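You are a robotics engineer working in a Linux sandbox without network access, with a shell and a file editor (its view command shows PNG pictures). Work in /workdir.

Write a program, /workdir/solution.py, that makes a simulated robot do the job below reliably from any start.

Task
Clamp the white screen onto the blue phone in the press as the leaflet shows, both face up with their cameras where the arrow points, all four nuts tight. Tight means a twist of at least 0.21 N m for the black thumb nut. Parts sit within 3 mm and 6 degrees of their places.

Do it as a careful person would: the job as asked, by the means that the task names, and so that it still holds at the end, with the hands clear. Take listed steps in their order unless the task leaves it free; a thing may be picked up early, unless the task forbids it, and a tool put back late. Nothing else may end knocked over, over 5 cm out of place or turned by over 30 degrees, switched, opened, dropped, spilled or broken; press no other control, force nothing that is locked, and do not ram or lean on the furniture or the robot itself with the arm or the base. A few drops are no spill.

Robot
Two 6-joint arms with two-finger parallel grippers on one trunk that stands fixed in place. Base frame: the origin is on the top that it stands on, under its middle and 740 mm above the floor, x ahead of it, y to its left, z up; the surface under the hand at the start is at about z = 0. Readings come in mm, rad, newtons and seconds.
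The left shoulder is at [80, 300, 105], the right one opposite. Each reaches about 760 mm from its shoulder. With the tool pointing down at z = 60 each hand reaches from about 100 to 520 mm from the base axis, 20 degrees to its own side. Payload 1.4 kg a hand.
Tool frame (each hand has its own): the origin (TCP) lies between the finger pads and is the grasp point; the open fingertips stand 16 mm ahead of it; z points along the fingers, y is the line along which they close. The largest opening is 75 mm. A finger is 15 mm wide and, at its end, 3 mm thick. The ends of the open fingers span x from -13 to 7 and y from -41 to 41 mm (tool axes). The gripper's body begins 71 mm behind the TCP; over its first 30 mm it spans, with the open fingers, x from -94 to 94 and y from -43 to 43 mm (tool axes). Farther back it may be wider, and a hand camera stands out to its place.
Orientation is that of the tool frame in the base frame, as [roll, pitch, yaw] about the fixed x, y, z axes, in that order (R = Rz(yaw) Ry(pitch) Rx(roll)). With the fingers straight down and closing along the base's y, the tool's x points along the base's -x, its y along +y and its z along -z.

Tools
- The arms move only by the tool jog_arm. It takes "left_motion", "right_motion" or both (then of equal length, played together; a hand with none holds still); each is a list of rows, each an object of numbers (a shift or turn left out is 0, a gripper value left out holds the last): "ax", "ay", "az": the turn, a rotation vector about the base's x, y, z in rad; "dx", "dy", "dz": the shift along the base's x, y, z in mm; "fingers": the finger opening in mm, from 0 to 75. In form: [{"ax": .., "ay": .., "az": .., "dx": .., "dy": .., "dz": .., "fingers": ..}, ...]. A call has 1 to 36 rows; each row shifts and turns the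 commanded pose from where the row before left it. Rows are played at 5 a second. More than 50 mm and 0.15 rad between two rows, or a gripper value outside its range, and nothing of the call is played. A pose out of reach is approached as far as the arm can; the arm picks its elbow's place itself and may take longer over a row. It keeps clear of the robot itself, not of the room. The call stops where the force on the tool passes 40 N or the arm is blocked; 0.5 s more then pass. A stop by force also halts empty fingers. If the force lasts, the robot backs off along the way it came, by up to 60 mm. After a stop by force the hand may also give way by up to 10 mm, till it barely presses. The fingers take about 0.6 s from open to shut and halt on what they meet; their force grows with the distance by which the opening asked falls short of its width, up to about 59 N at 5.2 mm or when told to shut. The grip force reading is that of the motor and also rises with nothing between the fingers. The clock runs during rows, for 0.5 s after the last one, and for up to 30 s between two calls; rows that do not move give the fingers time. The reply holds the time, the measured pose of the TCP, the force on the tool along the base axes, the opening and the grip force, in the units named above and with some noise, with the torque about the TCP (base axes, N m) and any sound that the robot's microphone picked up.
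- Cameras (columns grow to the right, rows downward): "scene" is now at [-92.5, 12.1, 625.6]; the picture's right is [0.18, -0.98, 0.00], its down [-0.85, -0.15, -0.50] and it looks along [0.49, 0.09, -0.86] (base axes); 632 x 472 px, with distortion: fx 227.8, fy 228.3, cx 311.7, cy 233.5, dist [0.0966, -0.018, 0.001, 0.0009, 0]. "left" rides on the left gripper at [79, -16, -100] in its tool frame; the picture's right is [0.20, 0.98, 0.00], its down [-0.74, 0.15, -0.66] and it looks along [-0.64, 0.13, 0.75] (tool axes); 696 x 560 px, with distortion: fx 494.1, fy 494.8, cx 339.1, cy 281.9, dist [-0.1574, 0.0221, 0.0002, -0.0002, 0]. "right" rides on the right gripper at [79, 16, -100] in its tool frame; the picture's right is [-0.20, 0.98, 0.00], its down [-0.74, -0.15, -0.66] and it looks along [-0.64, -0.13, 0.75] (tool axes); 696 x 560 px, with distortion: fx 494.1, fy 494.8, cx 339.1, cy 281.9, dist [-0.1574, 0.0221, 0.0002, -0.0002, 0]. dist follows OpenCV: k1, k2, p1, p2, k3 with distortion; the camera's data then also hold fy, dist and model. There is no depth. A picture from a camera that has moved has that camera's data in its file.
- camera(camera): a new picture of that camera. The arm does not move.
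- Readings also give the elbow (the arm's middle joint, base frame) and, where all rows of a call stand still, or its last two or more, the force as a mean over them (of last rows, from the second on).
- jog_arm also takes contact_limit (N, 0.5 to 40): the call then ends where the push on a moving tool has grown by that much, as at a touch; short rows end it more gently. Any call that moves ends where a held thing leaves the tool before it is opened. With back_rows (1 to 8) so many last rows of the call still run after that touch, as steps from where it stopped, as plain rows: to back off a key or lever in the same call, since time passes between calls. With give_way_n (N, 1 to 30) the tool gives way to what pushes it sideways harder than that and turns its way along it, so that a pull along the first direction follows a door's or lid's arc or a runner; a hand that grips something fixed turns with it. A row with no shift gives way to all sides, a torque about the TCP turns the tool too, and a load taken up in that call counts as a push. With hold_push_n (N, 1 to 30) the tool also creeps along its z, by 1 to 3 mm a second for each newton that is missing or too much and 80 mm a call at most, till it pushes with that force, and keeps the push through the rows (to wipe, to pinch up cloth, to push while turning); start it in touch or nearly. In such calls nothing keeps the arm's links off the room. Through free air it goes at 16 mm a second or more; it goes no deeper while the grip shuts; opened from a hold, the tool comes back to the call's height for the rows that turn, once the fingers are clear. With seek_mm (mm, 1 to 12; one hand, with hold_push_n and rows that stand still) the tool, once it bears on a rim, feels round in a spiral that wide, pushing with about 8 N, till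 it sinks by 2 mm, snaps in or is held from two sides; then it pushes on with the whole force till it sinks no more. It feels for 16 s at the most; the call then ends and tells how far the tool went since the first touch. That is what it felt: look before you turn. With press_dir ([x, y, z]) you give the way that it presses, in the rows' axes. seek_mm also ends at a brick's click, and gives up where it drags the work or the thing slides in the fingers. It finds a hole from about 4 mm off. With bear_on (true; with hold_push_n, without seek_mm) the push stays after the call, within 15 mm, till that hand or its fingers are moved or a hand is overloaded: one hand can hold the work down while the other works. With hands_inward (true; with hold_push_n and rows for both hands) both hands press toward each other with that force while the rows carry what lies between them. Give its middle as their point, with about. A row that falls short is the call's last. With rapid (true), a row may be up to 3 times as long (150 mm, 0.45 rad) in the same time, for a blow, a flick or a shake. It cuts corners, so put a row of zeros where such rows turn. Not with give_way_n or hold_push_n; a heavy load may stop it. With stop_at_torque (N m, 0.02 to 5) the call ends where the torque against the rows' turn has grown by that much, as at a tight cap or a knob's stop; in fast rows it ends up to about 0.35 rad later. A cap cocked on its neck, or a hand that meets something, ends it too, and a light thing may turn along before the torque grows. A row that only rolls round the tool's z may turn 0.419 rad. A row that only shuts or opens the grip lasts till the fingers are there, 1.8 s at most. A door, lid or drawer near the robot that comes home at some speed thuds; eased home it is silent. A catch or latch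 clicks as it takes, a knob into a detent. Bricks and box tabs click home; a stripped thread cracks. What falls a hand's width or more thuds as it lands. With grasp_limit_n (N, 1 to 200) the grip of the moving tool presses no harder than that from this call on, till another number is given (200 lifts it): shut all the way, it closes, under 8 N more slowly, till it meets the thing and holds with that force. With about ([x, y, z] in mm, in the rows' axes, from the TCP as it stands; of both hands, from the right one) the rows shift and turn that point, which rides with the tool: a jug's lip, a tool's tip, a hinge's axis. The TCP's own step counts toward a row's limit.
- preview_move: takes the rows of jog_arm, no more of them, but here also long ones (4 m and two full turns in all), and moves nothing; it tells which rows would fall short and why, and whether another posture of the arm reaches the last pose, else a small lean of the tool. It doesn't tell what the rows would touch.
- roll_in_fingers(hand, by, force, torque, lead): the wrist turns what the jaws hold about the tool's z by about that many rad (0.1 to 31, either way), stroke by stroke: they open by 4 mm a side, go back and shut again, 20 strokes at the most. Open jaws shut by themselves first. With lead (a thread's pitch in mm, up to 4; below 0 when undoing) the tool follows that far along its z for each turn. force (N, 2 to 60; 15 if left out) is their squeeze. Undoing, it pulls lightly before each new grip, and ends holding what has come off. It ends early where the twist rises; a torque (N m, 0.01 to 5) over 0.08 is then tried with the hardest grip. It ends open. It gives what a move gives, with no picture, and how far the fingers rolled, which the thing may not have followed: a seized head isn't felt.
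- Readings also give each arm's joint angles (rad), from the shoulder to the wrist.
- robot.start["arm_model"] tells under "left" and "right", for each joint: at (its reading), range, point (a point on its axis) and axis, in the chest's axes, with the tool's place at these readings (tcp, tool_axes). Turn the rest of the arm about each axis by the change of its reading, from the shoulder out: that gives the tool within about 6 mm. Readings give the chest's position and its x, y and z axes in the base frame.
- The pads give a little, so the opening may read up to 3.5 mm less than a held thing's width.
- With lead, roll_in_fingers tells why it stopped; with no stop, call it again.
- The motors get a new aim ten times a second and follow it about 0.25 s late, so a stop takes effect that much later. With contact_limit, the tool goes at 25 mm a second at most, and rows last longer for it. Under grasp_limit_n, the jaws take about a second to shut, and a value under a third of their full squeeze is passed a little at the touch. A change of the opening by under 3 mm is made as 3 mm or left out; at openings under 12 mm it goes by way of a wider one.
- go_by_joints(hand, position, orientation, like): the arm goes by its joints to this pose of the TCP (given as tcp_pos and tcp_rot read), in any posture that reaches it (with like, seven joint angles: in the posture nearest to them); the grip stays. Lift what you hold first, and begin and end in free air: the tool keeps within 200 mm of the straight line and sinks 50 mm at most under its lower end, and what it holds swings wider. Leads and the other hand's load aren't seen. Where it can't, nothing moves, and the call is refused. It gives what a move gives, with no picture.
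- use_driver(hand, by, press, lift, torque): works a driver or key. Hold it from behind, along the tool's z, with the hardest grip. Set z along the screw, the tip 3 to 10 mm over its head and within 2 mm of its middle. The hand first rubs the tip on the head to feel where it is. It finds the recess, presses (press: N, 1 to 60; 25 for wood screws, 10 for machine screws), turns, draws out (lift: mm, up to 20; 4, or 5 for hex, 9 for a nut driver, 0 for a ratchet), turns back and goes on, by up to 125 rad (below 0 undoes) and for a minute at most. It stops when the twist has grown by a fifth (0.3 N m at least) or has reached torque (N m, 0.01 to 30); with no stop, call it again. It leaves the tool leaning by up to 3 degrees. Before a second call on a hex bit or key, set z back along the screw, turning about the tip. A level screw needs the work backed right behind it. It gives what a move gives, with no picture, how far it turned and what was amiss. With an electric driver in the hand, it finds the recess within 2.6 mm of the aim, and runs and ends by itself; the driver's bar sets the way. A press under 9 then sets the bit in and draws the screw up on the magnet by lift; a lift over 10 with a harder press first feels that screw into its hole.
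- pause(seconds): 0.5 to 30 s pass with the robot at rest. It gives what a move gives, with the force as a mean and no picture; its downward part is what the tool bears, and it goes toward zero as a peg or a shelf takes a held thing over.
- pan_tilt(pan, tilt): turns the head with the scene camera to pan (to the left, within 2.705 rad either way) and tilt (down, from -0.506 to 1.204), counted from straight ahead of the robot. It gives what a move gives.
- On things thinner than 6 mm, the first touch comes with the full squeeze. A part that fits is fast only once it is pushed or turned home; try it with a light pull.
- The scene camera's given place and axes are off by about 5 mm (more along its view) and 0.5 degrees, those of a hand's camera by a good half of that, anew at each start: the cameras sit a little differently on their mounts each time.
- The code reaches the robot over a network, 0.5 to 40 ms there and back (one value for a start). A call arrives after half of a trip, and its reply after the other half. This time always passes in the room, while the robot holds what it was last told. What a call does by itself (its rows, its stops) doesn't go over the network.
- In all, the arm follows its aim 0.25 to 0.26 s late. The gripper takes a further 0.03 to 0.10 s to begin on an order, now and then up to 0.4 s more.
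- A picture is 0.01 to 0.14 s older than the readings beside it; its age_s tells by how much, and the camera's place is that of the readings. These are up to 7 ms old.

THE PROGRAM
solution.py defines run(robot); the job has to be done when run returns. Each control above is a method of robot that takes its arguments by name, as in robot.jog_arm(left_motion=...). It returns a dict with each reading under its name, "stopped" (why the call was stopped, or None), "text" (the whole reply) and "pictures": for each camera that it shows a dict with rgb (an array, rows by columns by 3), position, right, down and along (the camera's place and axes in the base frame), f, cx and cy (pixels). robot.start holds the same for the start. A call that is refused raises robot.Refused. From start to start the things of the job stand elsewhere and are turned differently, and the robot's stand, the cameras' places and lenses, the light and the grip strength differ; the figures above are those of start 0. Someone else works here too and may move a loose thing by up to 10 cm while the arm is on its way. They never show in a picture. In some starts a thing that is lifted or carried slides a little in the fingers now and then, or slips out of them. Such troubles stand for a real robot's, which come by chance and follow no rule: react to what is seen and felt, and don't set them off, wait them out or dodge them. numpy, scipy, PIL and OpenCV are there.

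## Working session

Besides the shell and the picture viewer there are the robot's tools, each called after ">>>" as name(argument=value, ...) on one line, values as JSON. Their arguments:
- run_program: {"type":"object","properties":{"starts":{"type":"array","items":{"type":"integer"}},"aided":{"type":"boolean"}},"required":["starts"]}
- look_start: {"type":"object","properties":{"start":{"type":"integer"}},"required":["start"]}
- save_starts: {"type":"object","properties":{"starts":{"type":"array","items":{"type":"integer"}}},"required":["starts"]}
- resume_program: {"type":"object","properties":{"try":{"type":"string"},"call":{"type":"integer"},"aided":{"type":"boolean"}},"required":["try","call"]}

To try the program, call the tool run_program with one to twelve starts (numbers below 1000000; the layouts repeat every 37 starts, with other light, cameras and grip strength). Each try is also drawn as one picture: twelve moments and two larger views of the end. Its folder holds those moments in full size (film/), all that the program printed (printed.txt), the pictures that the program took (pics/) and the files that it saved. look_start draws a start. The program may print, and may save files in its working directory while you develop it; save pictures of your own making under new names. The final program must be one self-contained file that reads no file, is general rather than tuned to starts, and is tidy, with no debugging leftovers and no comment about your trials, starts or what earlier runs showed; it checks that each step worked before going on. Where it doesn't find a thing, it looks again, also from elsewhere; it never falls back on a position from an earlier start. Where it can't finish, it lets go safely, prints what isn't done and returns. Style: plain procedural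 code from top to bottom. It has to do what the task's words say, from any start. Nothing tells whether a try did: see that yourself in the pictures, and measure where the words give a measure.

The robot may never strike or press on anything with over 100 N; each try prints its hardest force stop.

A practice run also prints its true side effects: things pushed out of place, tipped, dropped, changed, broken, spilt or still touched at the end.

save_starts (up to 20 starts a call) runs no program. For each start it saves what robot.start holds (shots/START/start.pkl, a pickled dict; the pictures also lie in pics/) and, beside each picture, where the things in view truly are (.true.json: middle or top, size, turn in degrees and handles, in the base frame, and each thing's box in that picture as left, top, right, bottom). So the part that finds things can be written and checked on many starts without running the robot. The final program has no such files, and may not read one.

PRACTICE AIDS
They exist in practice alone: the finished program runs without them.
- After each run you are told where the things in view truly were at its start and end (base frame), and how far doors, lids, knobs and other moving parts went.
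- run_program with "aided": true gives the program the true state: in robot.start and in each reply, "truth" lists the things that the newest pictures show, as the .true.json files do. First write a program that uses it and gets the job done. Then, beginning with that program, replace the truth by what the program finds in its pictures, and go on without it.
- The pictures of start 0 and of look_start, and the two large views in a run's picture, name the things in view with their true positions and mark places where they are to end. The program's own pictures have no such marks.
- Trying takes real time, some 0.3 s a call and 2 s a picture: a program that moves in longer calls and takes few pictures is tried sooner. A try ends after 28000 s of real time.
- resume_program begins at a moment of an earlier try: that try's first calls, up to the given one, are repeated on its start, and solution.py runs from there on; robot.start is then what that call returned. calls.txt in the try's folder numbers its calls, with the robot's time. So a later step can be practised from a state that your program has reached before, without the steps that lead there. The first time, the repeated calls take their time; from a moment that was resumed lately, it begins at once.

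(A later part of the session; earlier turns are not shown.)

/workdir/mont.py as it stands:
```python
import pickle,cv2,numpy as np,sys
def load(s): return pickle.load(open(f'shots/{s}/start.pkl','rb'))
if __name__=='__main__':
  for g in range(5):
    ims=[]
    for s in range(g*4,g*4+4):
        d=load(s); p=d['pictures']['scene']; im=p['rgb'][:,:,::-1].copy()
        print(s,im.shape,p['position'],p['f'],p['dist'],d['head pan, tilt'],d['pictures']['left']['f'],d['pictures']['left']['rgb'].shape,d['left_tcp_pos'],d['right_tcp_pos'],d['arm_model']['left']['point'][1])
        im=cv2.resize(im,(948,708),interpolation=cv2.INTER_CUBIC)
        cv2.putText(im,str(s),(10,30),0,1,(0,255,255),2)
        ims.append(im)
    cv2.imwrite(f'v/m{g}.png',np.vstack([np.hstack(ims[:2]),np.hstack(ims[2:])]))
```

View /workdir/v/m0.png

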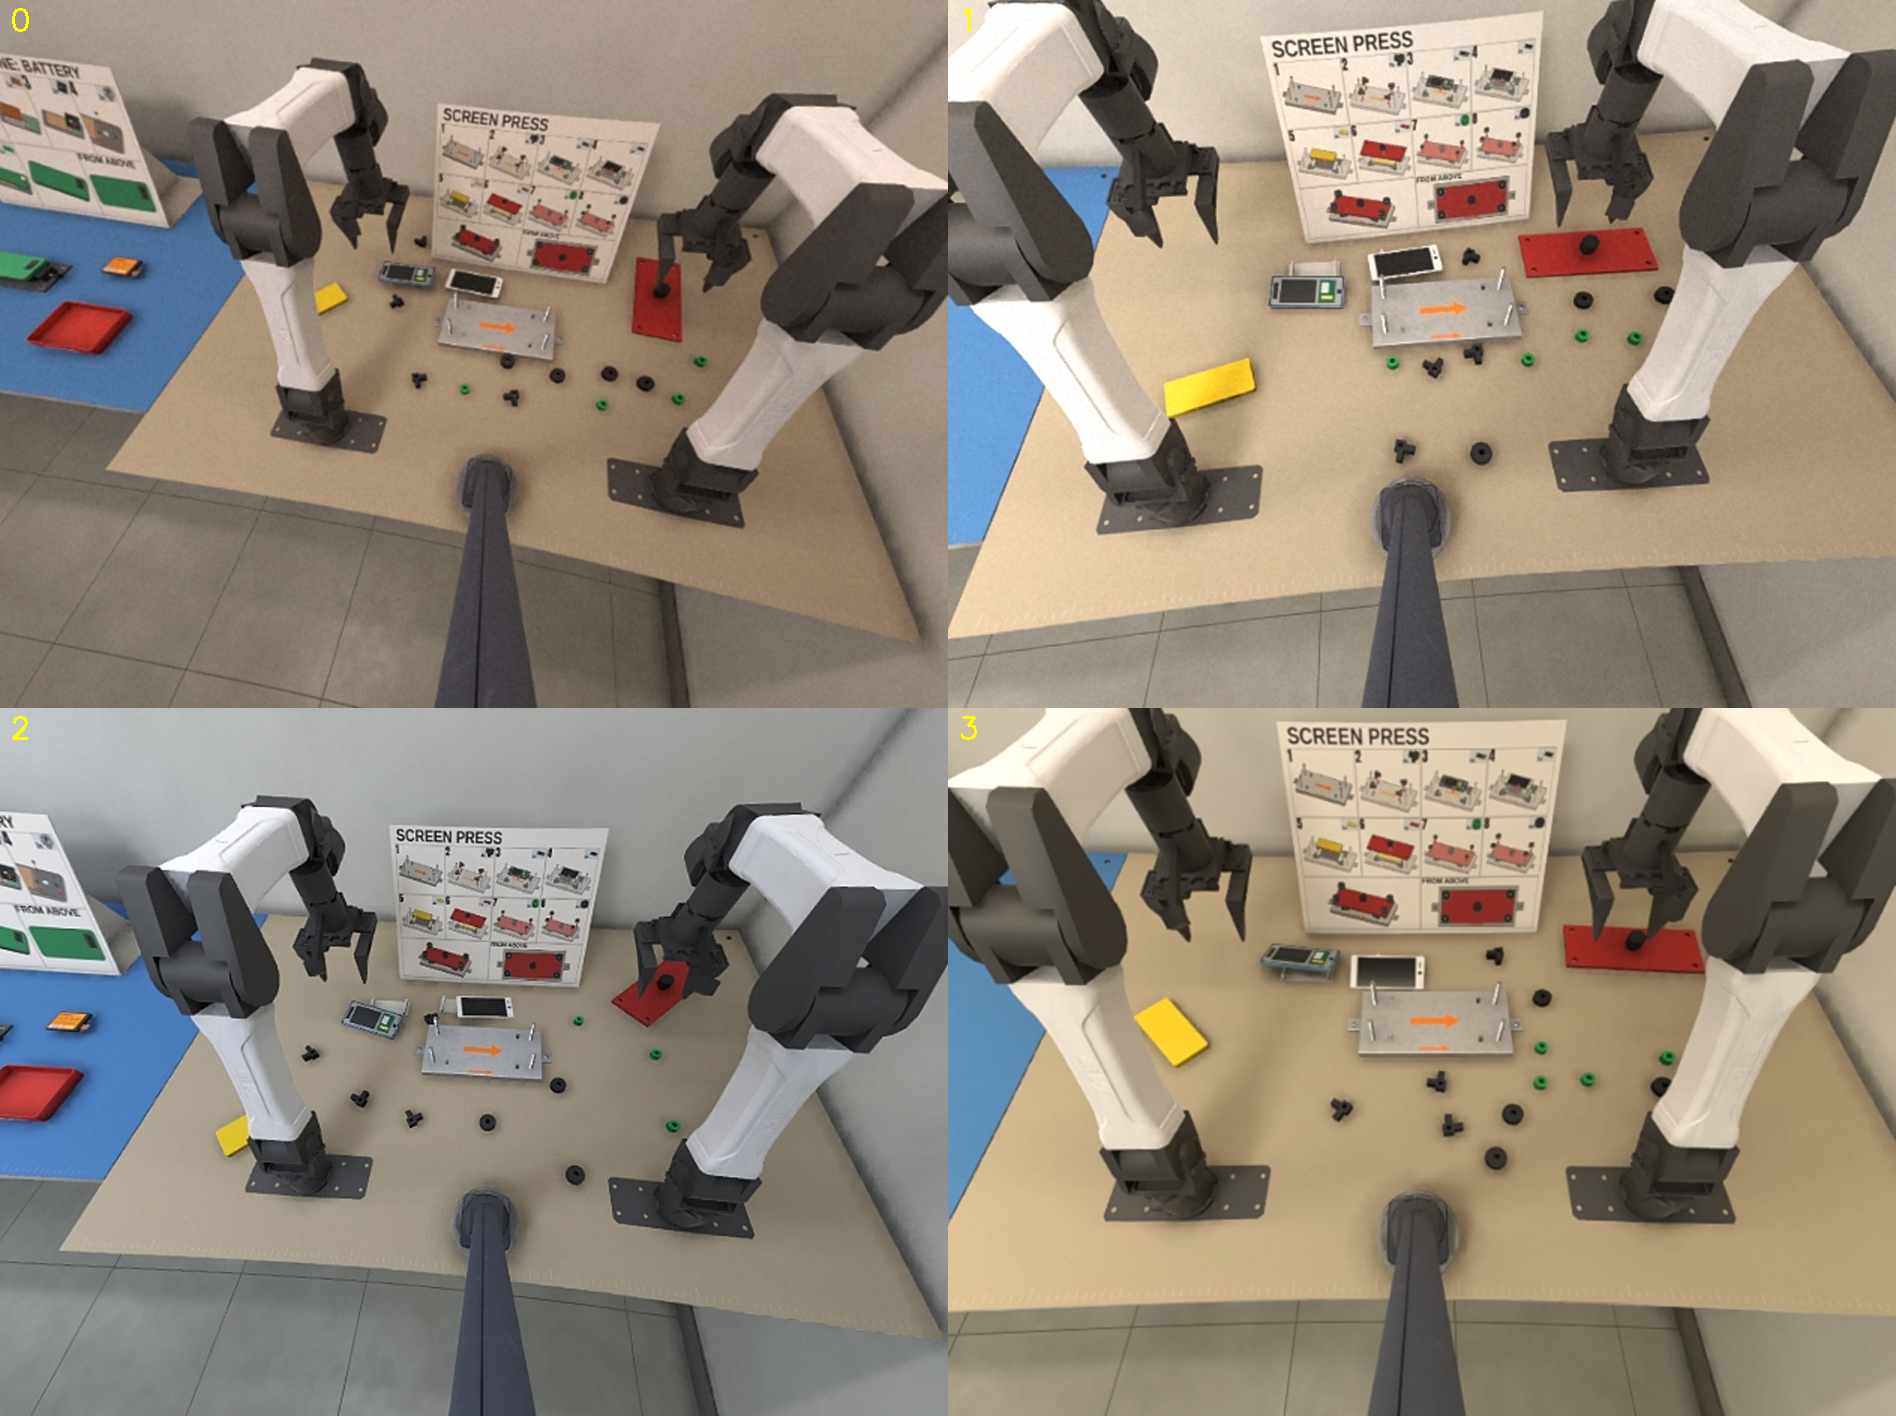

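View /workdir/v/m1.png

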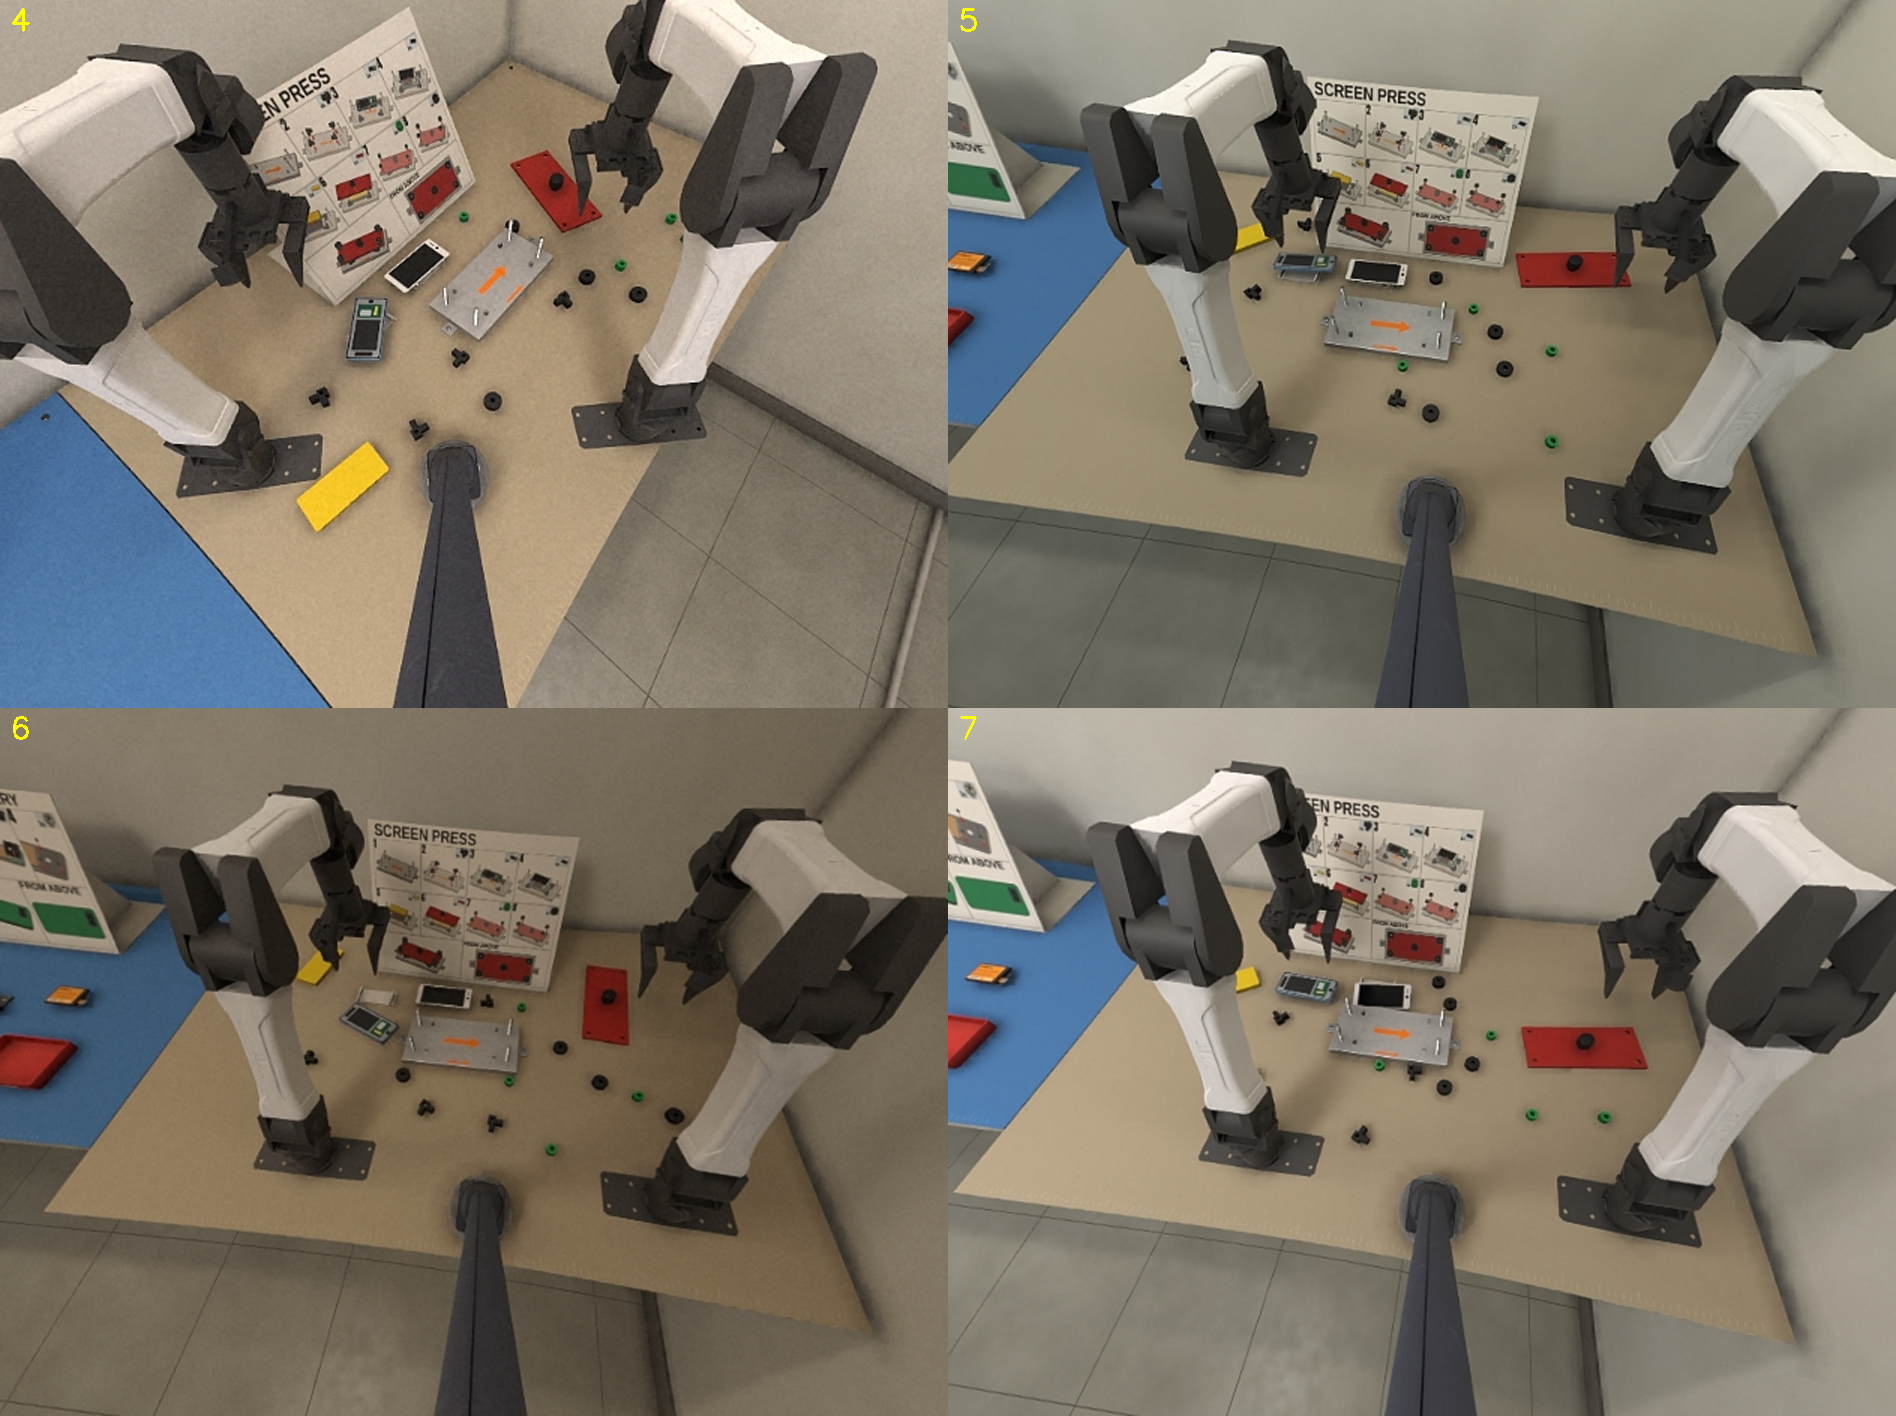

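```bash
cd /workdir; cat > tr.py <<'E'
import json,sys,glob
def truth(s):
    out={}
    for c in ['scene','left','right']:
        for t in json.load(open(f'shots/{s}/pics/000_{c}.true.json'))['things']:
            out[(t['name'],tuple(t['centre']))]=t
    return list(out.values())
if __name__=='__main__':
  for s in range(20):
    T=truth(s)
    print(s,len(T))
    names=sorted(set(t['name'] for t in T))
    for n in names:
        print('   ',n,[(*[int(x) for x in t['centre']],int(t['yaw']))+((t['tilt'],) if t.get('tilt') else ()) for t in T if t['name']==n], [t['size'] for t in T if t['name']==n][0] if s<3 or n not in ('corner stop','rubber spring','black thumb nut') else '')
E
python3 tr.py | head -120
```

```text
0 16
    black thumb nut [(258, -209, 7, -111), (249, -8, 7, 90), (235, -109, 7, -70), (249, -274, 7, 168)] [30.0, 30.0, 13.0]
    blue phone body [(436, 255, 15, -89)] [126.0, 59.0, 8.0]
    corner stop [(557, 252, 7, 171), (176, 160, 7, 20), (358, 262, 7, -137), (170, -25, 7, -74)] [29.0, 29.0, 14.0]
    red press plate [(476, -317, 17, -5)] [224.0, 96.0, 34.0]
    rubber spring [(173, 68, 6, 103), (227, -330, 6, -16), (318, -381, 6, 92), (189, -194, 6, 2)] [19.0, 19.0, 12.0]
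    white screen [(440, 94, 12, -95)] [126.0, 59.0, 2.0]
    yellow foam pad [(320, 432, 5, -42)] [124.0, 57.0, 10.0]
1 16
    black thumb nut [(83, -104, 7, 26), (328, -312, 7, 35), (326, -445, 7, -35)] [30.0, 30.0, 13.0]
    blue phone body [(384, 151, 9, -95, 11)] [126.0, 59.0, 8.0]
    corner stop [(93, 3, 7, -15), (239, -117, 7, -85), (437, -138, 7, -38), (226, -51, 7, 140)] [29.0, 29.0, 14.0]
    leaflet [(608, -45, 133, -87)] [420.0, 193.0, 265.0]
    red press plate [(433, -344, 17, 89)] [224.0, 96.0, 34.0]
    rubber spring [(237, 13, 6, -166), (261, -293, 6, 116), (249, -372, 6, 37), (224, -199, 6, 67)] [19.0, 19.0, 12.0]
    white screen [(433, -20, 12, -84)] [126.0, 59.0, 2.0]
    yellow foam pad [(219, 289, 5, -74)] [124.0, 57.0, 10.0]
2 15
    black thumb nut [(171, 4, 7, 116), (259, -128, 7, 152), (91, -146, 7, 15)] [30.0, 30.0, 13.0]
    blue phone body [(391, 270, 10, -105, 13)] [126.0, 59.0, 8.0]
    corner stop [(204, 251, 7, 161), (296, 380, 7, -137), (172, 142, 7, 125), (403, 138, 7, 34)] [29.0, 29.0, 14.0]
    leaflet [(619, 23, 133, -90)] [420.0, 193.0, 265.0]
    red press plate [(529, -369, 17, 134)] [224.0, 96.0, 34.0]
    rubber spring [(345, -323, 6, 14), (422, -180, 6, 2), (193, -323, 6, -69)] [19.0, 19.0, 12.0]
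    white screen [(445, 25, 10, -81, 7)] [126.0, 59.0, 2.0]
    yellow foam pad [(142, 422, 5, -47)] [124.0, 57.0, 10.0]
3 16
    black thumb nut [(102, -107, 7, -101), (376, -206, 7, -84), (212, -358, 7, 58), (167, -137, 7, 17)] 
    blue phone body [(457, 204, 14, -99, 16)] [126.0, 59.0, 8.0]
    corner stop [(221, -29, 7, 168), (151, -49, 7, 97), (467, -136, 7, -85), (174, 115, 7, -121)] 
    red press plate [(485, -373, 17, -95)] [224.0, 96.0, 34.0]
    rubber spring [(280, -193, 6, 106), (218, -184, 6, -19), (262, -377, 6, 161), (224, -254, 6, 50)] 
    white screen [(428, 53, 11, -91, 20)] [126.0, 59.0, 2.0]
    yellow foam pad [(309, 389, 5, 44)] [124.0, 57.0, 10.0]
4 16
    black thumb nut [(115, -74, 7, -20), (490, -167, 7, 18), (346, -289, 7, 113), (295, -372, 7, 45)] 
    blue phone body [(273, 129, 15, -7)] [126.0, 59.0, 8.0]
    corner stop [(201, -25, 7, -136), (85, 50, 7, 115), (296, -232, 7, -65), (150, 207, 7, -67)] 
    red press plate [(587, -275, 17, 20)] [224.0, 96.0, 34.0]
    rubber spring [(366, -360, 6, -36), (527, -70, 6, 8), (415, -503, 6, 21), (469, -491, 6, 80)] 
    white screen [(407, 34, 12, -47)] [126.0, 59.0, 2.0]
    yellow foam pad [(13, 162, 5, 126)] [124.0, 57.0, 10.0]
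5 16
    black thumb nut [(268, -102, 7, 115), (160, 20, 7, 171), (468, 52, 7, 52), (348, -81, 7, -28)] 
    blue phone body [(459, 336, 14, -82, 15)] [126.0, 59.0, 8.0]
    corner stop [(365, 415, 7, 63), (581, 378, 7, 172), (189, 466, 7, -78), (178, 80, 7, 79)] 
    red press plate [(540, -232, 17, 99)] [224.0, 96.0, 34.0]
    rubber spring [(322, -187, 6, -29), (145, -182, 6, -80), (244, 85, 6, -130), (398, -34, 6, 90)] 
    white screen [(459, 180, 12, -88)] [126.0, 59.0, 2.0]
    yellow foam pad [(516, 488, 5, -48)] [124.0, 57.0, 10.0]
6 16
    black thumb nut [(341, -137, 7, -129), (234, 183, 7, -87), (267, -213, 7, -176), (214, -341, 7, -136)] 
    blue phone body [(357, 289, 4, -115)] [126.0, 59.0, 8.0]
    corner stop [(452, 32, 7, -167), (250, 381, 7, 86), (166, 123, 7, -24), (151, -13, 7, -6)] 
    red press plate [(483, -242, 17, -5)] [224.0, 96.0, 34.0]
    rubber spring [(118, -117, 6, 113), (247, -34, 6, -48), (443, -50, 6, -131), (246, -282, 6, 120)] 
    white screen [(450, 133, 12, -90)] [126.0, 59.0, 2.0]
    yellow foam pad [(515, 452, 5, 166)] [124.0, 57.0, 10.0]
7 16
    black thumb nut [(484, 46, 7, 101), (281, -46, 7, 81), (221, 2, 7, 99), (426, 13, 7, -132)] 
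    blue phone body [(415, 333, 15, -93)] [126.0, 59.0, 8.0]
    corner stop [(244, 64, 7, 8), (333, 367, 7, 138), (105, 134, 7, 70)] 
    leaflet [(620, 212, 133, -90)] [420.0, 193.0, 265.0]
    red press plate [(358, -260, 17, 99)] [224.0, 96.0, 34.0]
    rubber spring [(356, -79, 6, -62), (192, -160, 6, 134), (248, 135, 6, -161), (208, -286, 6, -150)] 
    white screen [(421, 165, 10, -85, 14)] [126.0, 59.0, 2.0]
    yellow foam pad [(399, 507, 5, -54)] [124.0, 57.0, 10.0]
8 16
    black thumb nut [(341, -289, 7, 116), (201, -243, 7, -61), (311, -368, 7, -123)] 
    blue phone body [(432, 178, 15, -80, 7)] [126.0, 59.0, 8.0]
    corner stop [(216, -31, 7, -78), (278, 59, 7, -83), (215, 181, 7, -95), (168, 99, 7, -111)] 
    leaflet [(612, 5, 133, -88)] [420.0, 193.0, 265.0]
    red press plate [(499, -381, 17, -171)] [224.0, 96.0, 34.0]
    rubber spring [(198, -129, 6, 149), (346, -560, 6, 99), (193, -385, 6, -110), (396, -502, 6, 9)] 
    white screen [(447, 17, 12, -89, 7)] [126.0, 59.0, 2.0]
    yellow foam pad [(255, 308, 5, 177)] [124.0, 57.0, 10.0]
9 15
    black thumb nut [(369, -498, 7, -86), (250, -44, 7, -47)] 
    blue phone body [(459, 149, 14, -104, 14)] [126.0, 59.0, 8.0]
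    corner stop [(229, 378, 7, -46), (163, 24, 7, 176), (243, 108, 7, 14), (195, 198, 7, 32)] 
    leaflet [(618, -32, 133, -90)] [420.0, 193.0, 265.0]
    red press plate [(442, -383, 17, -14)] [224.0, 96.0, 34.0]
    rubber spring [(191, -506, 6, 81), (307, -282, 6, -175), (200, -154, 6, 151), (244, -310, 6, -71)] 
    white screen [(419, -46, 9, -87, 16)] [126.0, 59.0, 2.0]
    yellow foam pad [(347, 171, 5, 96)] [124.0, 57.0, 10.0]
10 15
    black thumb nut [(339, -380, 7, 83), (221, -325, 7, 164), (471, -311, 7, 13), (356, -234, 7, -147)] 
    blue phone body [(284, 114, 15, -38)] [126.0, 59.0, 8.0]
    corner stop [(111, 152, 7, -100), (253, -148, 7, -42), (227, 210, 7, -4), (161, -176, 7, -115)] 
    leaflet [(546, 118, 133, -46)] [420.0, 193.0, 265.0]
    red press plate [(681, -264, 17, 83)] [224.0, 96.0, 34.0]
    rubber spring [(474, -466, 6, 92), (508, -183, 6, 11)] 
    white screen [(424, 2, 12, -50, 7)] [126.0, 59.0, 2.0]
    yellow foam pad [(133, 48, 5, -108)] [124.0, 57.0, 10.0]
11 15
    black thumb nut [(334, -231, 7, -118), (249, 28, 7, -4), (90, -119, 7, -85), (262, -255, 7, -161)] 
    blue phone body [(427, 342, 15, -94)] [126.0, 59.0, 8.0]
    corner stop [(231, 79, 7, -98), (212, 494, 7, 32)] 
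    leaflet [(616, 89, 133, -90)] [420.0, 193.0, 265.0]
    red press plate [(437, -177, 17, -87)] [224.0, 96.0, 34.0]
    rubber spring [(245, -144, 6, -137), (326, -112, 6, 31), (192, -7, 6, -179), (165, -84, 6, 107)] 
    white screen [(427, 72, 1, -86)] [126.0, 59.0, 2.0]
    yellow foam pad [(437, 418, 5, 178)] [124.0, 57.0, 10.0]
12 15
    black thumb nut [(283, -361, 7, 116), (411, -529, 7, -33), (214, -209, 7, 13)] 
    blue phone body [(413, 136, 14, -109, 13)] [126.0, 59.0, 8.0]
    corner stop [(225, 86, 7, 166), (149, -108, 7, -16), (86, 132, 7, -1), (175, -25, 7, 52)] 
    leaflet [(619, -77, 133, -90)] [420.0, 193.0, 265.0]
    red press plate [(437, -311, 17, -94)] [224.0, 96.0, 34.0]
    rubber spring [(251, -123, 6, -98), (305, -255, 6, -114), (468, -105, 6, -30)] 
    white screen [(428, -14, 11, -90, 20)] [126.0, 59.0, 2.0]
    yellow foam pad [(353, 306, 5, -1)] [124.0, 57.0, 10.0]
13 15
    black thumb nut [(234, -211, 7, 20), (448, -161, 7, -33), (277, -278, 7, -124), (458, -518, 7, -131)] 
    blue phone body [(371, 167, 5, -72, 2)] [126.0, 59.0, 8.0]
    corner stop [(259, 233, 7, -63), (167, -45, 7, 121), (259, 303, 7, -42), (198, 160, 7, -139)] 
    leaflet [(608, -18, 133, -87)] [420.0, 193.0, 265.0]
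    red press plate [(382, -394, 17, -176)] [224.0, 96.0, 34.0]
    rubber spring [(158, -161, 6, -91), (330, -269, 6, -132)] 
    white screen [(423, -8, 10, -83, 14)] [126.0, 59.0, 2.0]Exception ignored on flushing sys.stdout:
BrokenPipeError: [Errno 32] Broken pipe
```

>>> save_starts(starts=[20,21,22,23,24,25,26,27,28,29,30,31,32,33,34,35,36,37,38,41])

```text
shots/20: start.pkl, pics/000_scene.true.json, pics/000_right.true.json, pics/000_left.true.json
shots/21: start.pkl, pics/000_scene.true.json, pics/000_right.true.json, pics/000_left.true.json
shots/22: start.pkl, pics/000_scene.true.json, pics/000_right.true.json, pics/000_left.true.json
shots/23: start.pkl, pics/000_scene.true.json, pics/000_right.true.json, pics/000_left.true.json
shots/24: start.pkl, pics/000_scene.true.json, pics/000_right.true.json, pics/000_left.true.json
shots/25: start.pkl, pics/000_scene.true.json, pics/000_right.true.json, pics/000_left.true.json
shots/26: start.pkl, pics/000_scene.true.json, pics/000_right.true.json, pics/000_left.true.json
shots/27: start.pkl, pics/000_scene.true.json, pics/000_right.true.json, pics/000_left.true.json
shots/28: start.pkl, pics/000_scene.true.json, pics/000_right.true.json, pics/000_left.true.json
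shots/29: start.pkl, pics/000_scene.true.json, pics/000_right.true.json, pics/000_left.true.json
shots/30: start.pkl, pics/000_scene.true.json, pics/000_right.true.json, pics/000_left.true.json
shots/31: start.pkl, pics/000_scene.true.json, pics/000_right.true.json, pics/000_left.true.json
shots/32: start.pkl, pics/000_scene.true.json, pics/000_right.true.json, pics/000_left.true.json
shots/33: start.pkl, pics/000_scene.true.json, pics/000_right.true.json, pics/000_left.true.json
shots/34: start.pkl, pics/000_scene.true.json, pics/000_right.true.json, pics/000_left.true.json
shots/35: start.pkl, pics/000_scene.true.json, pics/000_right.true.json, pics/000_left.true.json
shots/36: start.pkl, pics/000_scene.true.json, pics/000_right.true.json, pics/000_left.true.json
shots/37: start.pkl, pics/000_scene.true.json, pics/000_right.true.json, pics/000_left.true.json
shots/38: start.pkl, pics/000_scene.true.json, pics/000_right.true.json, pics/000_left.true.json
shots/41: start.pkl, pics/000_scene.true.json, pics/000_right.true.json, pics/000_left.true.json
```

```bash
cd /workdir; cat > mont2.py <<'E'
from mont import *
L=list(range(8,39))+[41]
for g in range(3):
    ims=[]
    for s in L[g*12:g*12+12]:
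        d=load(s); p=d['pictures']['scene']; im=p['rgb'][:,:,::-1].copy()
        cv2.putText(im,str(s),(10,30),0,1,(0,255,255),2)
        ims.append(im)
    while len(ims)<12: ims.append(ims[0]*0)
    cv2.imwrite(f'v/n{g}.png',np.vstack([np.hstack(ims[i*3:i*3+3]) for i in range(4)]))
E
python3 mont2.py; python3 - <<'E'
from tr import *
for s in list(range(39))+[41]:
    T=truth(s)
    print(s,len(T),end=' ')
    for n in ['blue phone body','white screen','yellow foam pad','red press plate','leaflet']:
        print(n.split()[-1][:4],[(*[int(x) for x in t['centre']],int(t['yaw']))+((t['tilt'],) if t.get('tilt') else ()) for t in T if t['name']==n],end=' ')
    print(set(t['name'] for t in T)-{'blue phone body','white screen','yellow foam pad','red press plate','leaflet','corner stop','rubber spring','black thumb nut'}, [(t['name'],t['tilt']) for t in T if t.get('tilt') and t['name'] in ('corner stop','rubber spring','black thumb nut')])
E
```

```text
0 16 body [(436, 255, 15, -89)] scre [(440, 94, 12, -95)] pad [(320, 432, 5, -42)] plat [(476, -317, 17, -5)] leaf [] set() []
1 16 body [(384, 151, 9, -95, 11)] scre [(433, -20, 12, -84)] pad [(219, 289, 5, -74)] plat [(433, -344, 17, 89)] leaf [(608, -45, 133, -87)] set() []
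2 15 body [(391, 270, 10, -105, 13)] scre [(445, 25, 10, -81, 7)] pad [(142, 422, 5, -47)] plat [(529, -369, 17, 134)] leaf [(619, 23, 133, -90)] set() []
3 16 body [(457, 204, 14, -99, 16)] scre [(428, 53, 11, -91, 20)] pad [(309, 389, 5, 44)] plat [(485, -373, 17, -95)] leaf [] set() []
4 16 body [(273, 129, 15, -7)] scre [(407, 34, 12, -47)] pad [(13, 162, 5, 126)] plat [(587, -275, 17, 20)] leaf [] set() []
5 16 body [(459, 336, 14, -82, 15)] scre [(459, 180, 12, -88)] pad [(516, 488, 5, -48)] plat [(540, -232, 17, 99)] leaf [] set() []
6 16 body [(357, 289, 4, -115)] scre [(450, 133, 12, -90)] pad [(515, 452, 5, 166)] plat [(483, -242, 17, -5)] leaf [] set() []
7 16 body [(415, 333, 15, -93)] scre [(421, 165, 10, -85, 14)] pad [(399, 507, 5, -54)] plat [(358, -260, 17, 99)] leaf [(620, 212, 133, -90)] set() []
8 16 body [(432, 178, 15, -80, 7)] scre [(447, 17, 12, -89, 7)] pad [(255, 308, 5, 177)] plat [(499, -381, 17, -171)] leaf [(612, 5, 133, -88)] set() []
9 15 body [(459, 149, 14, -104, 14)] scre [(419, -46, 9, -87, 16)] pad [(347, 171, 5, 96)] plat [(442, -383, 17, -14)] leaf [(618, -32, 133, -90)] set() []
10 15 body [(284, 114, 15, -38)] scre [(424, 2, 12, -50, 7)] pad [(133, 48, 5, -108)] plat [(681, -264, 17, 83)] leaf [(546, 118, 133, -46)] set() []
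11 15 body [(427, 342, 15, -94)] scre [(427, 72, 1, -86)] pad [(437, 418, 5, 178)] plat [(437, -177, 17, -87)] leaf [(616, 89, 133, -90)] set() []
12 15 body [(413, 136, 14, -109, 13)] scre [(428, -14, 11, -90, 20)] pad [(353, 306, 5, -1)] plat [(437, -311, 17, -94)] leaf [(619, -77, 133, -90)] set() []
13 15 body [(371, 167, 5, -72, 2)] scre [(423, -8, 10, -83, 14)] pad [(532, 301, 5, 33)] plat [(382, -394, 17, -176)] leaf [(608, -18, 133, -87)] set() []
14 16 body [(279, 104, 15, -49)] scre [(401, 23, 12, -45)] pad [(175, 196, 5, 57)] plat [(720, -244, 17, 37)] leaf [] set() []
15 16 body [(438, 142, 15, -100)] scre [(422, -9, 10, -86, 15)] pad [(325, 150, 5, -74)] plat [(424, -375, 17, -80)] leaf [] set() []
16 14 body [(358, 156, 4, -110)] scre [(439, -13, 12, -90)] pad [(490, 280, 5, 90)] plat [(434, -487, 17, 86)] leaf [(601, -144, 133, -89)] set() []
17 16 body [(342, 83, 4, -80)] scre [(439, -136, 12, -98)] pad [(302, 293, 5, 134)] plat [(405, -404, 17, 71)] leaf [] set() []
18 16 body [(403, 251, 12, -84, 13)] scre [(433, 104, 12, -95)] pad [(240, 344, 5, 13)] plat [(495, -308, 17, -22)] leaf [(602, 47, 133, -92)] set() []
19 16 body [(265, 98, 13, -37, 14)] scre [(394, 1, 12, -51, 17)] pad [(167, 169, 5, 42)] plat [(632, -234, 17, -45)] leaf [(567, 76, 133, -44)] set() []
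20 16 body [(273, 136, 15, -46)] scre [(381, 2, 10, -47, 16)] pad [(114, 159, 5, -128)] plat [(600, -309, 17, 146)] leaf [] set() []
21 15 body [(387, 129, 10, -73, 13)] scre [(439, -29, 12, -96)] pad [(288, 310, 5, -145)] plat [(399, -346, 17, -89)] leaf [(599, -124, 133, -89)] set() []
22 16 body [(376, 333, 9, -71, 11)] scre [(461, 172, 12, -99)] pad [(154, 497, 5, 102)] plat [(535, -225, 17, -9)] leaf [] set() []
23 16 body [(453, 57, 15, -82)] scre [(439, -162, 11, -97, 9)] pad [(439, 247, 5, -37)] plat [(439, -587, 17, -91)] leaf [(610, -154, 133, -89)] set() []
24 15 body [(322, 13, 8, -101, 3)] scre [(457, -103, 12, -89)] pad [(113, 105, 5, -2)] plat [(415, -391, 17, -104)] leaf [(608, -164, 133, -89)] set() []
25 16 body [(306, 143, 4, -78)] scre [(426, 7, 11, -101, 14)] pad [(392, 403, 5, -156)] plat [(447, -337, 17, -90)] leaf [(621, -78, 133, -91)] set() []
26 16 body [(452, 29, 15, -96)] scre [(471, -117, 12, -90, 21)] pad [(437, 192, 5, 142)] plat [(455, -446, 17, -90)] leaf [(619, -177, 133, -90)] set() []
27 16 body [(444, 129, 15, -93)] scre [(429, -37, 12, -100, 16)] pad [(281, 366, 5, -76)] plat [(561, -406, 17, 18)] leaf [(604, 29, 133, -92)] set() []
28 15 body [(364, 148, 4, -86)] scre [(443, -5, 12, -75)] pad [(283, 365, 5, 15)] plat [(431, -446, 17, 67)] leaf [(619, -77, 133, -90)] set() []
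29 14 body [(289, 309, 4, -103)] scre [(418, 131, 12, -90)] pad [(178, 485, 5, -75)] plat [(233, -222, 17, -55)] leaf [(568, 71, 133, -89)] set() []
30 15 body [(347, 247, 4, -103)] scre [(444, 22, 9, -85, 7)] pad [(378, 406, 5, 115)] plat [(514, -364, 17, -146)] leaf [(605, -2, 133, -86)] set() []
31 16 body [(442, 344, 15, -92)] scre [(450, 201, 12, -91)] pad [(132, 441, 5, -48)] plat [(434, -114, 17, 89)] leaf [(615, 138, 133, -92)] set() []
32 16 body [(437, 127, 15, -87)] scre [(450, -17, 12, -90)] pad [(482, 280, 5, -78)] plat [(526, -446, 17, 92)] leaf [] set() []
33 16 body [(393, 386, 10, -122, 13)] scre [(432, 194, 12, -90)] pad [(172, 456, 5, 146)] plat [(425, -147, 17, -90)] leaf [] set() []
34 16 body [(415, 358, 15, -82)] scre [(419, 210, 9, -92, 16)] pad [(415, 564, 5, -8)] plat [(426, -173, 17, 105)] leaf [] set() []
35 16 body [(398, 158, 11, -89, 13)] scre [(435, -63, 11, -101, 9)] pad [(260, 317, 5, -165)] plat [(310, -498, 17, -156)] leaf [] set() []
36 16 body [(365, 238, 4, -75)] scre [(459, 99, 12, -90)] pad [(299, 454, 5, 20)] plat [(445, -338, 17, -82)] leaf [(621, 24, 133, -89)] set() []
37 16 body [(436, 255, 15, -89)] scre [(440, 94, 12, -95)] pad [(320, 432, 5, -42)] plat [(476, -317, 17, -5)] leaf [] set() []
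38 16 body [(384, 151, 9, -95, 11)] scre [(433, -20, 12, -84)] pad [(219, 289, 5, -74)] plat [(433, -344, 17, 89)] leaf [(608, -45, 133, -87)] set() []
41 16 body [(273, 129, 15, -7)] scre [(407, 34, 12, -47)] pad [(13, 162, 5, 126)] plat [(587, -275, 17, 20)] leaf [] set() []
```

View /workdir/v/n0.png

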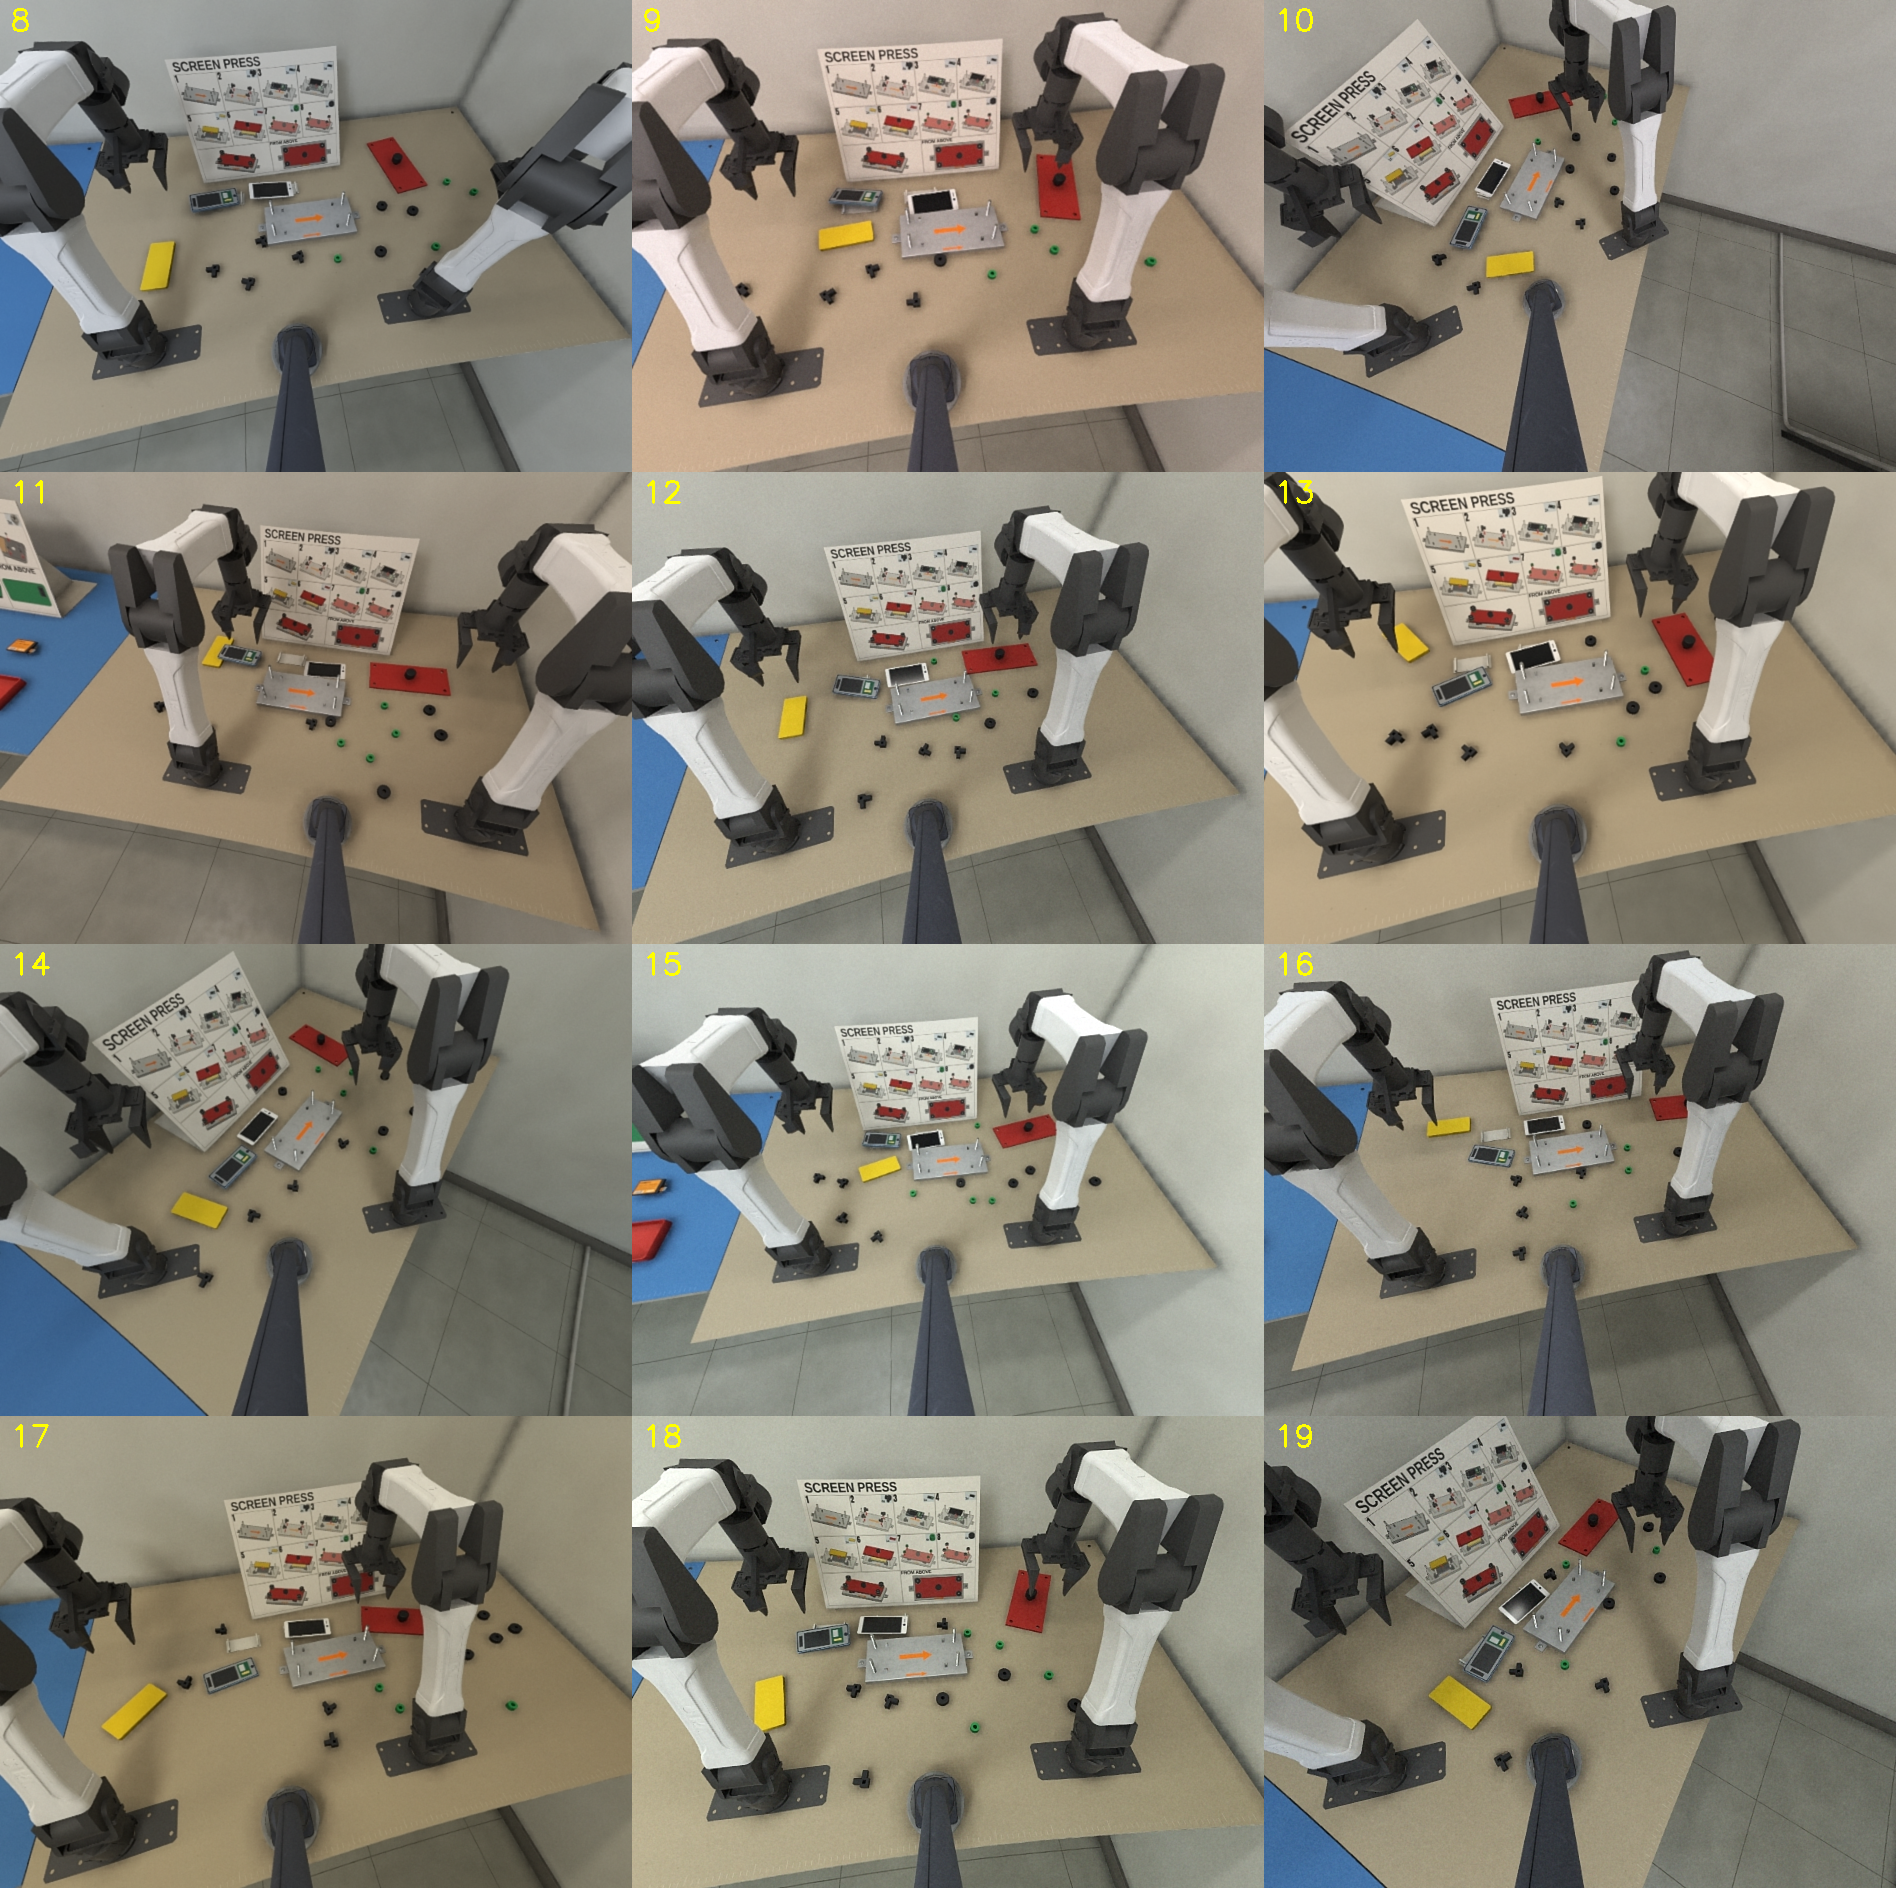

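```bash
cd /workdir; mkdir -p dev; cat > dev/base.py <<'E'
import numpy as np, cv2, pickle, os, time
from scipy.spatial.transform import Rotation as Rot
DOWN=np.diag([-1.,1.,-1.])
def Rz(a): return Rot.from_rotvec([0,0,a]).as_matrix()
def Ry(a): return Rot.from_rotvec([0,a,0]).as_matrix()
def Rx(a): return Rot.from_rotvec([a,0,0]).as_matrix()
S={}
LOG=[]
def init(robot):
    S['robot']=robot; S['last']=robot.start
def pose(h):
    r=S['last']; return np.array(r[h+'_tcp_pos'],float), Rot.from_euler('xyz',r[h+'_tcp_rot']).as_matrix()
def note(r):
    if 'left_tcp_pos' in r: S['last']=r
    return r
def rows_to(dp,rv,step=40,astep=0.14,fingers=None,hold=0):
    n=max(1,int(np.ceil(max(np.linalg.norm(dp)/step,np.linalg.norm(rv)/astep))))
    rows=[dict(zip(('dx','dy','dz','ax','ay','az'),[float(x) for x in np.r_[dp,rv]/n])) for i in range(n)]
    rows+=[{'dx':0.} for i in range(hold)]
    if fingers is not None:
        for r in rows: r['fingers']=float(fingers)
    return rows
def jog(h,rows,**k):
    return note(S['robot'].jog_arm(**{h+'_motion':rows},**k))
def goto(h,p,R,fingers=None,verbose=True,hold=1,**k):
    p0,R0=pose(h)
    r=jog(h,rows_to(np.array(p)-p0,Rot.from_matrix(R@R0.T).as_rotvec(),fingers=fingers,hold=hold),**k)
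    p1,R1=pose(h)
    if verbose: print('goto',h,np.round(p,1),'err',np.round(p1-p,1),np.round(np.degrees(Rot.from_matrix(R1@R.T).as_rotvec()),2),'F',r[h+'_wrist_force'],r['stopped'],'t',r['clock'])
    return r
def snap(c,name=''):
    r=S['robot'].camera(camera=c)
    note(r)
    LOG.append(dict(name=name,cam=c,reply=r,last={k:v for k,v in S['last'].items() if k!='pictures'}))
    return r['pictures'][c]
def dump():
    pickle.dump(LOG,open('log.pkl','wb'))
CAMP={'left':np.array([79,-16,-100.]),'right':np.array([79,16,-100.])}
CAMR={'left':np.array([[0.20,0.98,0],[-0.74,0.15,-0.66],[-0.64,0.13,0.75]]).T,'right':np.array([[-0.20,0.98,0],[-0.74,-0.15,-0.66],[-0.64,-0.13,0.75]]).T}
def view_pose(h,target,dist,R):
    """tool position so that the camera looks at target from dist with tool orientation R"""
    return np.array(target)-R@CAMR[h][:,2]*dist-R@CAMP[h]
E
cat dev/base.py > solution.py; cat >> solution.py <<'E'
def run(robot):
    init(robot)
    print(os.getcwd(), os.listdir('.'))
    t=time.time()
    h='left'
    p,R=pose(h)
    r=jog(h,[{'dz':40.},{'dz':40.}])
    print(r['text']); print(list(r.keys()), list(r.get('pictures',{}).keys()))
    for i in range(3):
        r=jog(h,[{'dz':0.},{'dz':0.}]); print(pose(h)[0], r['clock'])
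    # leaflet
    R=Rz(-0.25)@Ry(-0.35)@DOWN
    for tgt,d in [((600,150,190),260),((595,30,190),260),((595,-70,190),260),((560,-70,100),260),((560,30,100),260),((560,150,100),260)]:
        p=view_pose(h,tgt,d,R)
        goto(h,p,R)
        snap(h,'leaf')
    print(LOG[-1]['reply']['text'],list(LOG[-1]['reply'].keys()))
    print(time.time()-t)
    dump()
E
```

```text
(no output)
```

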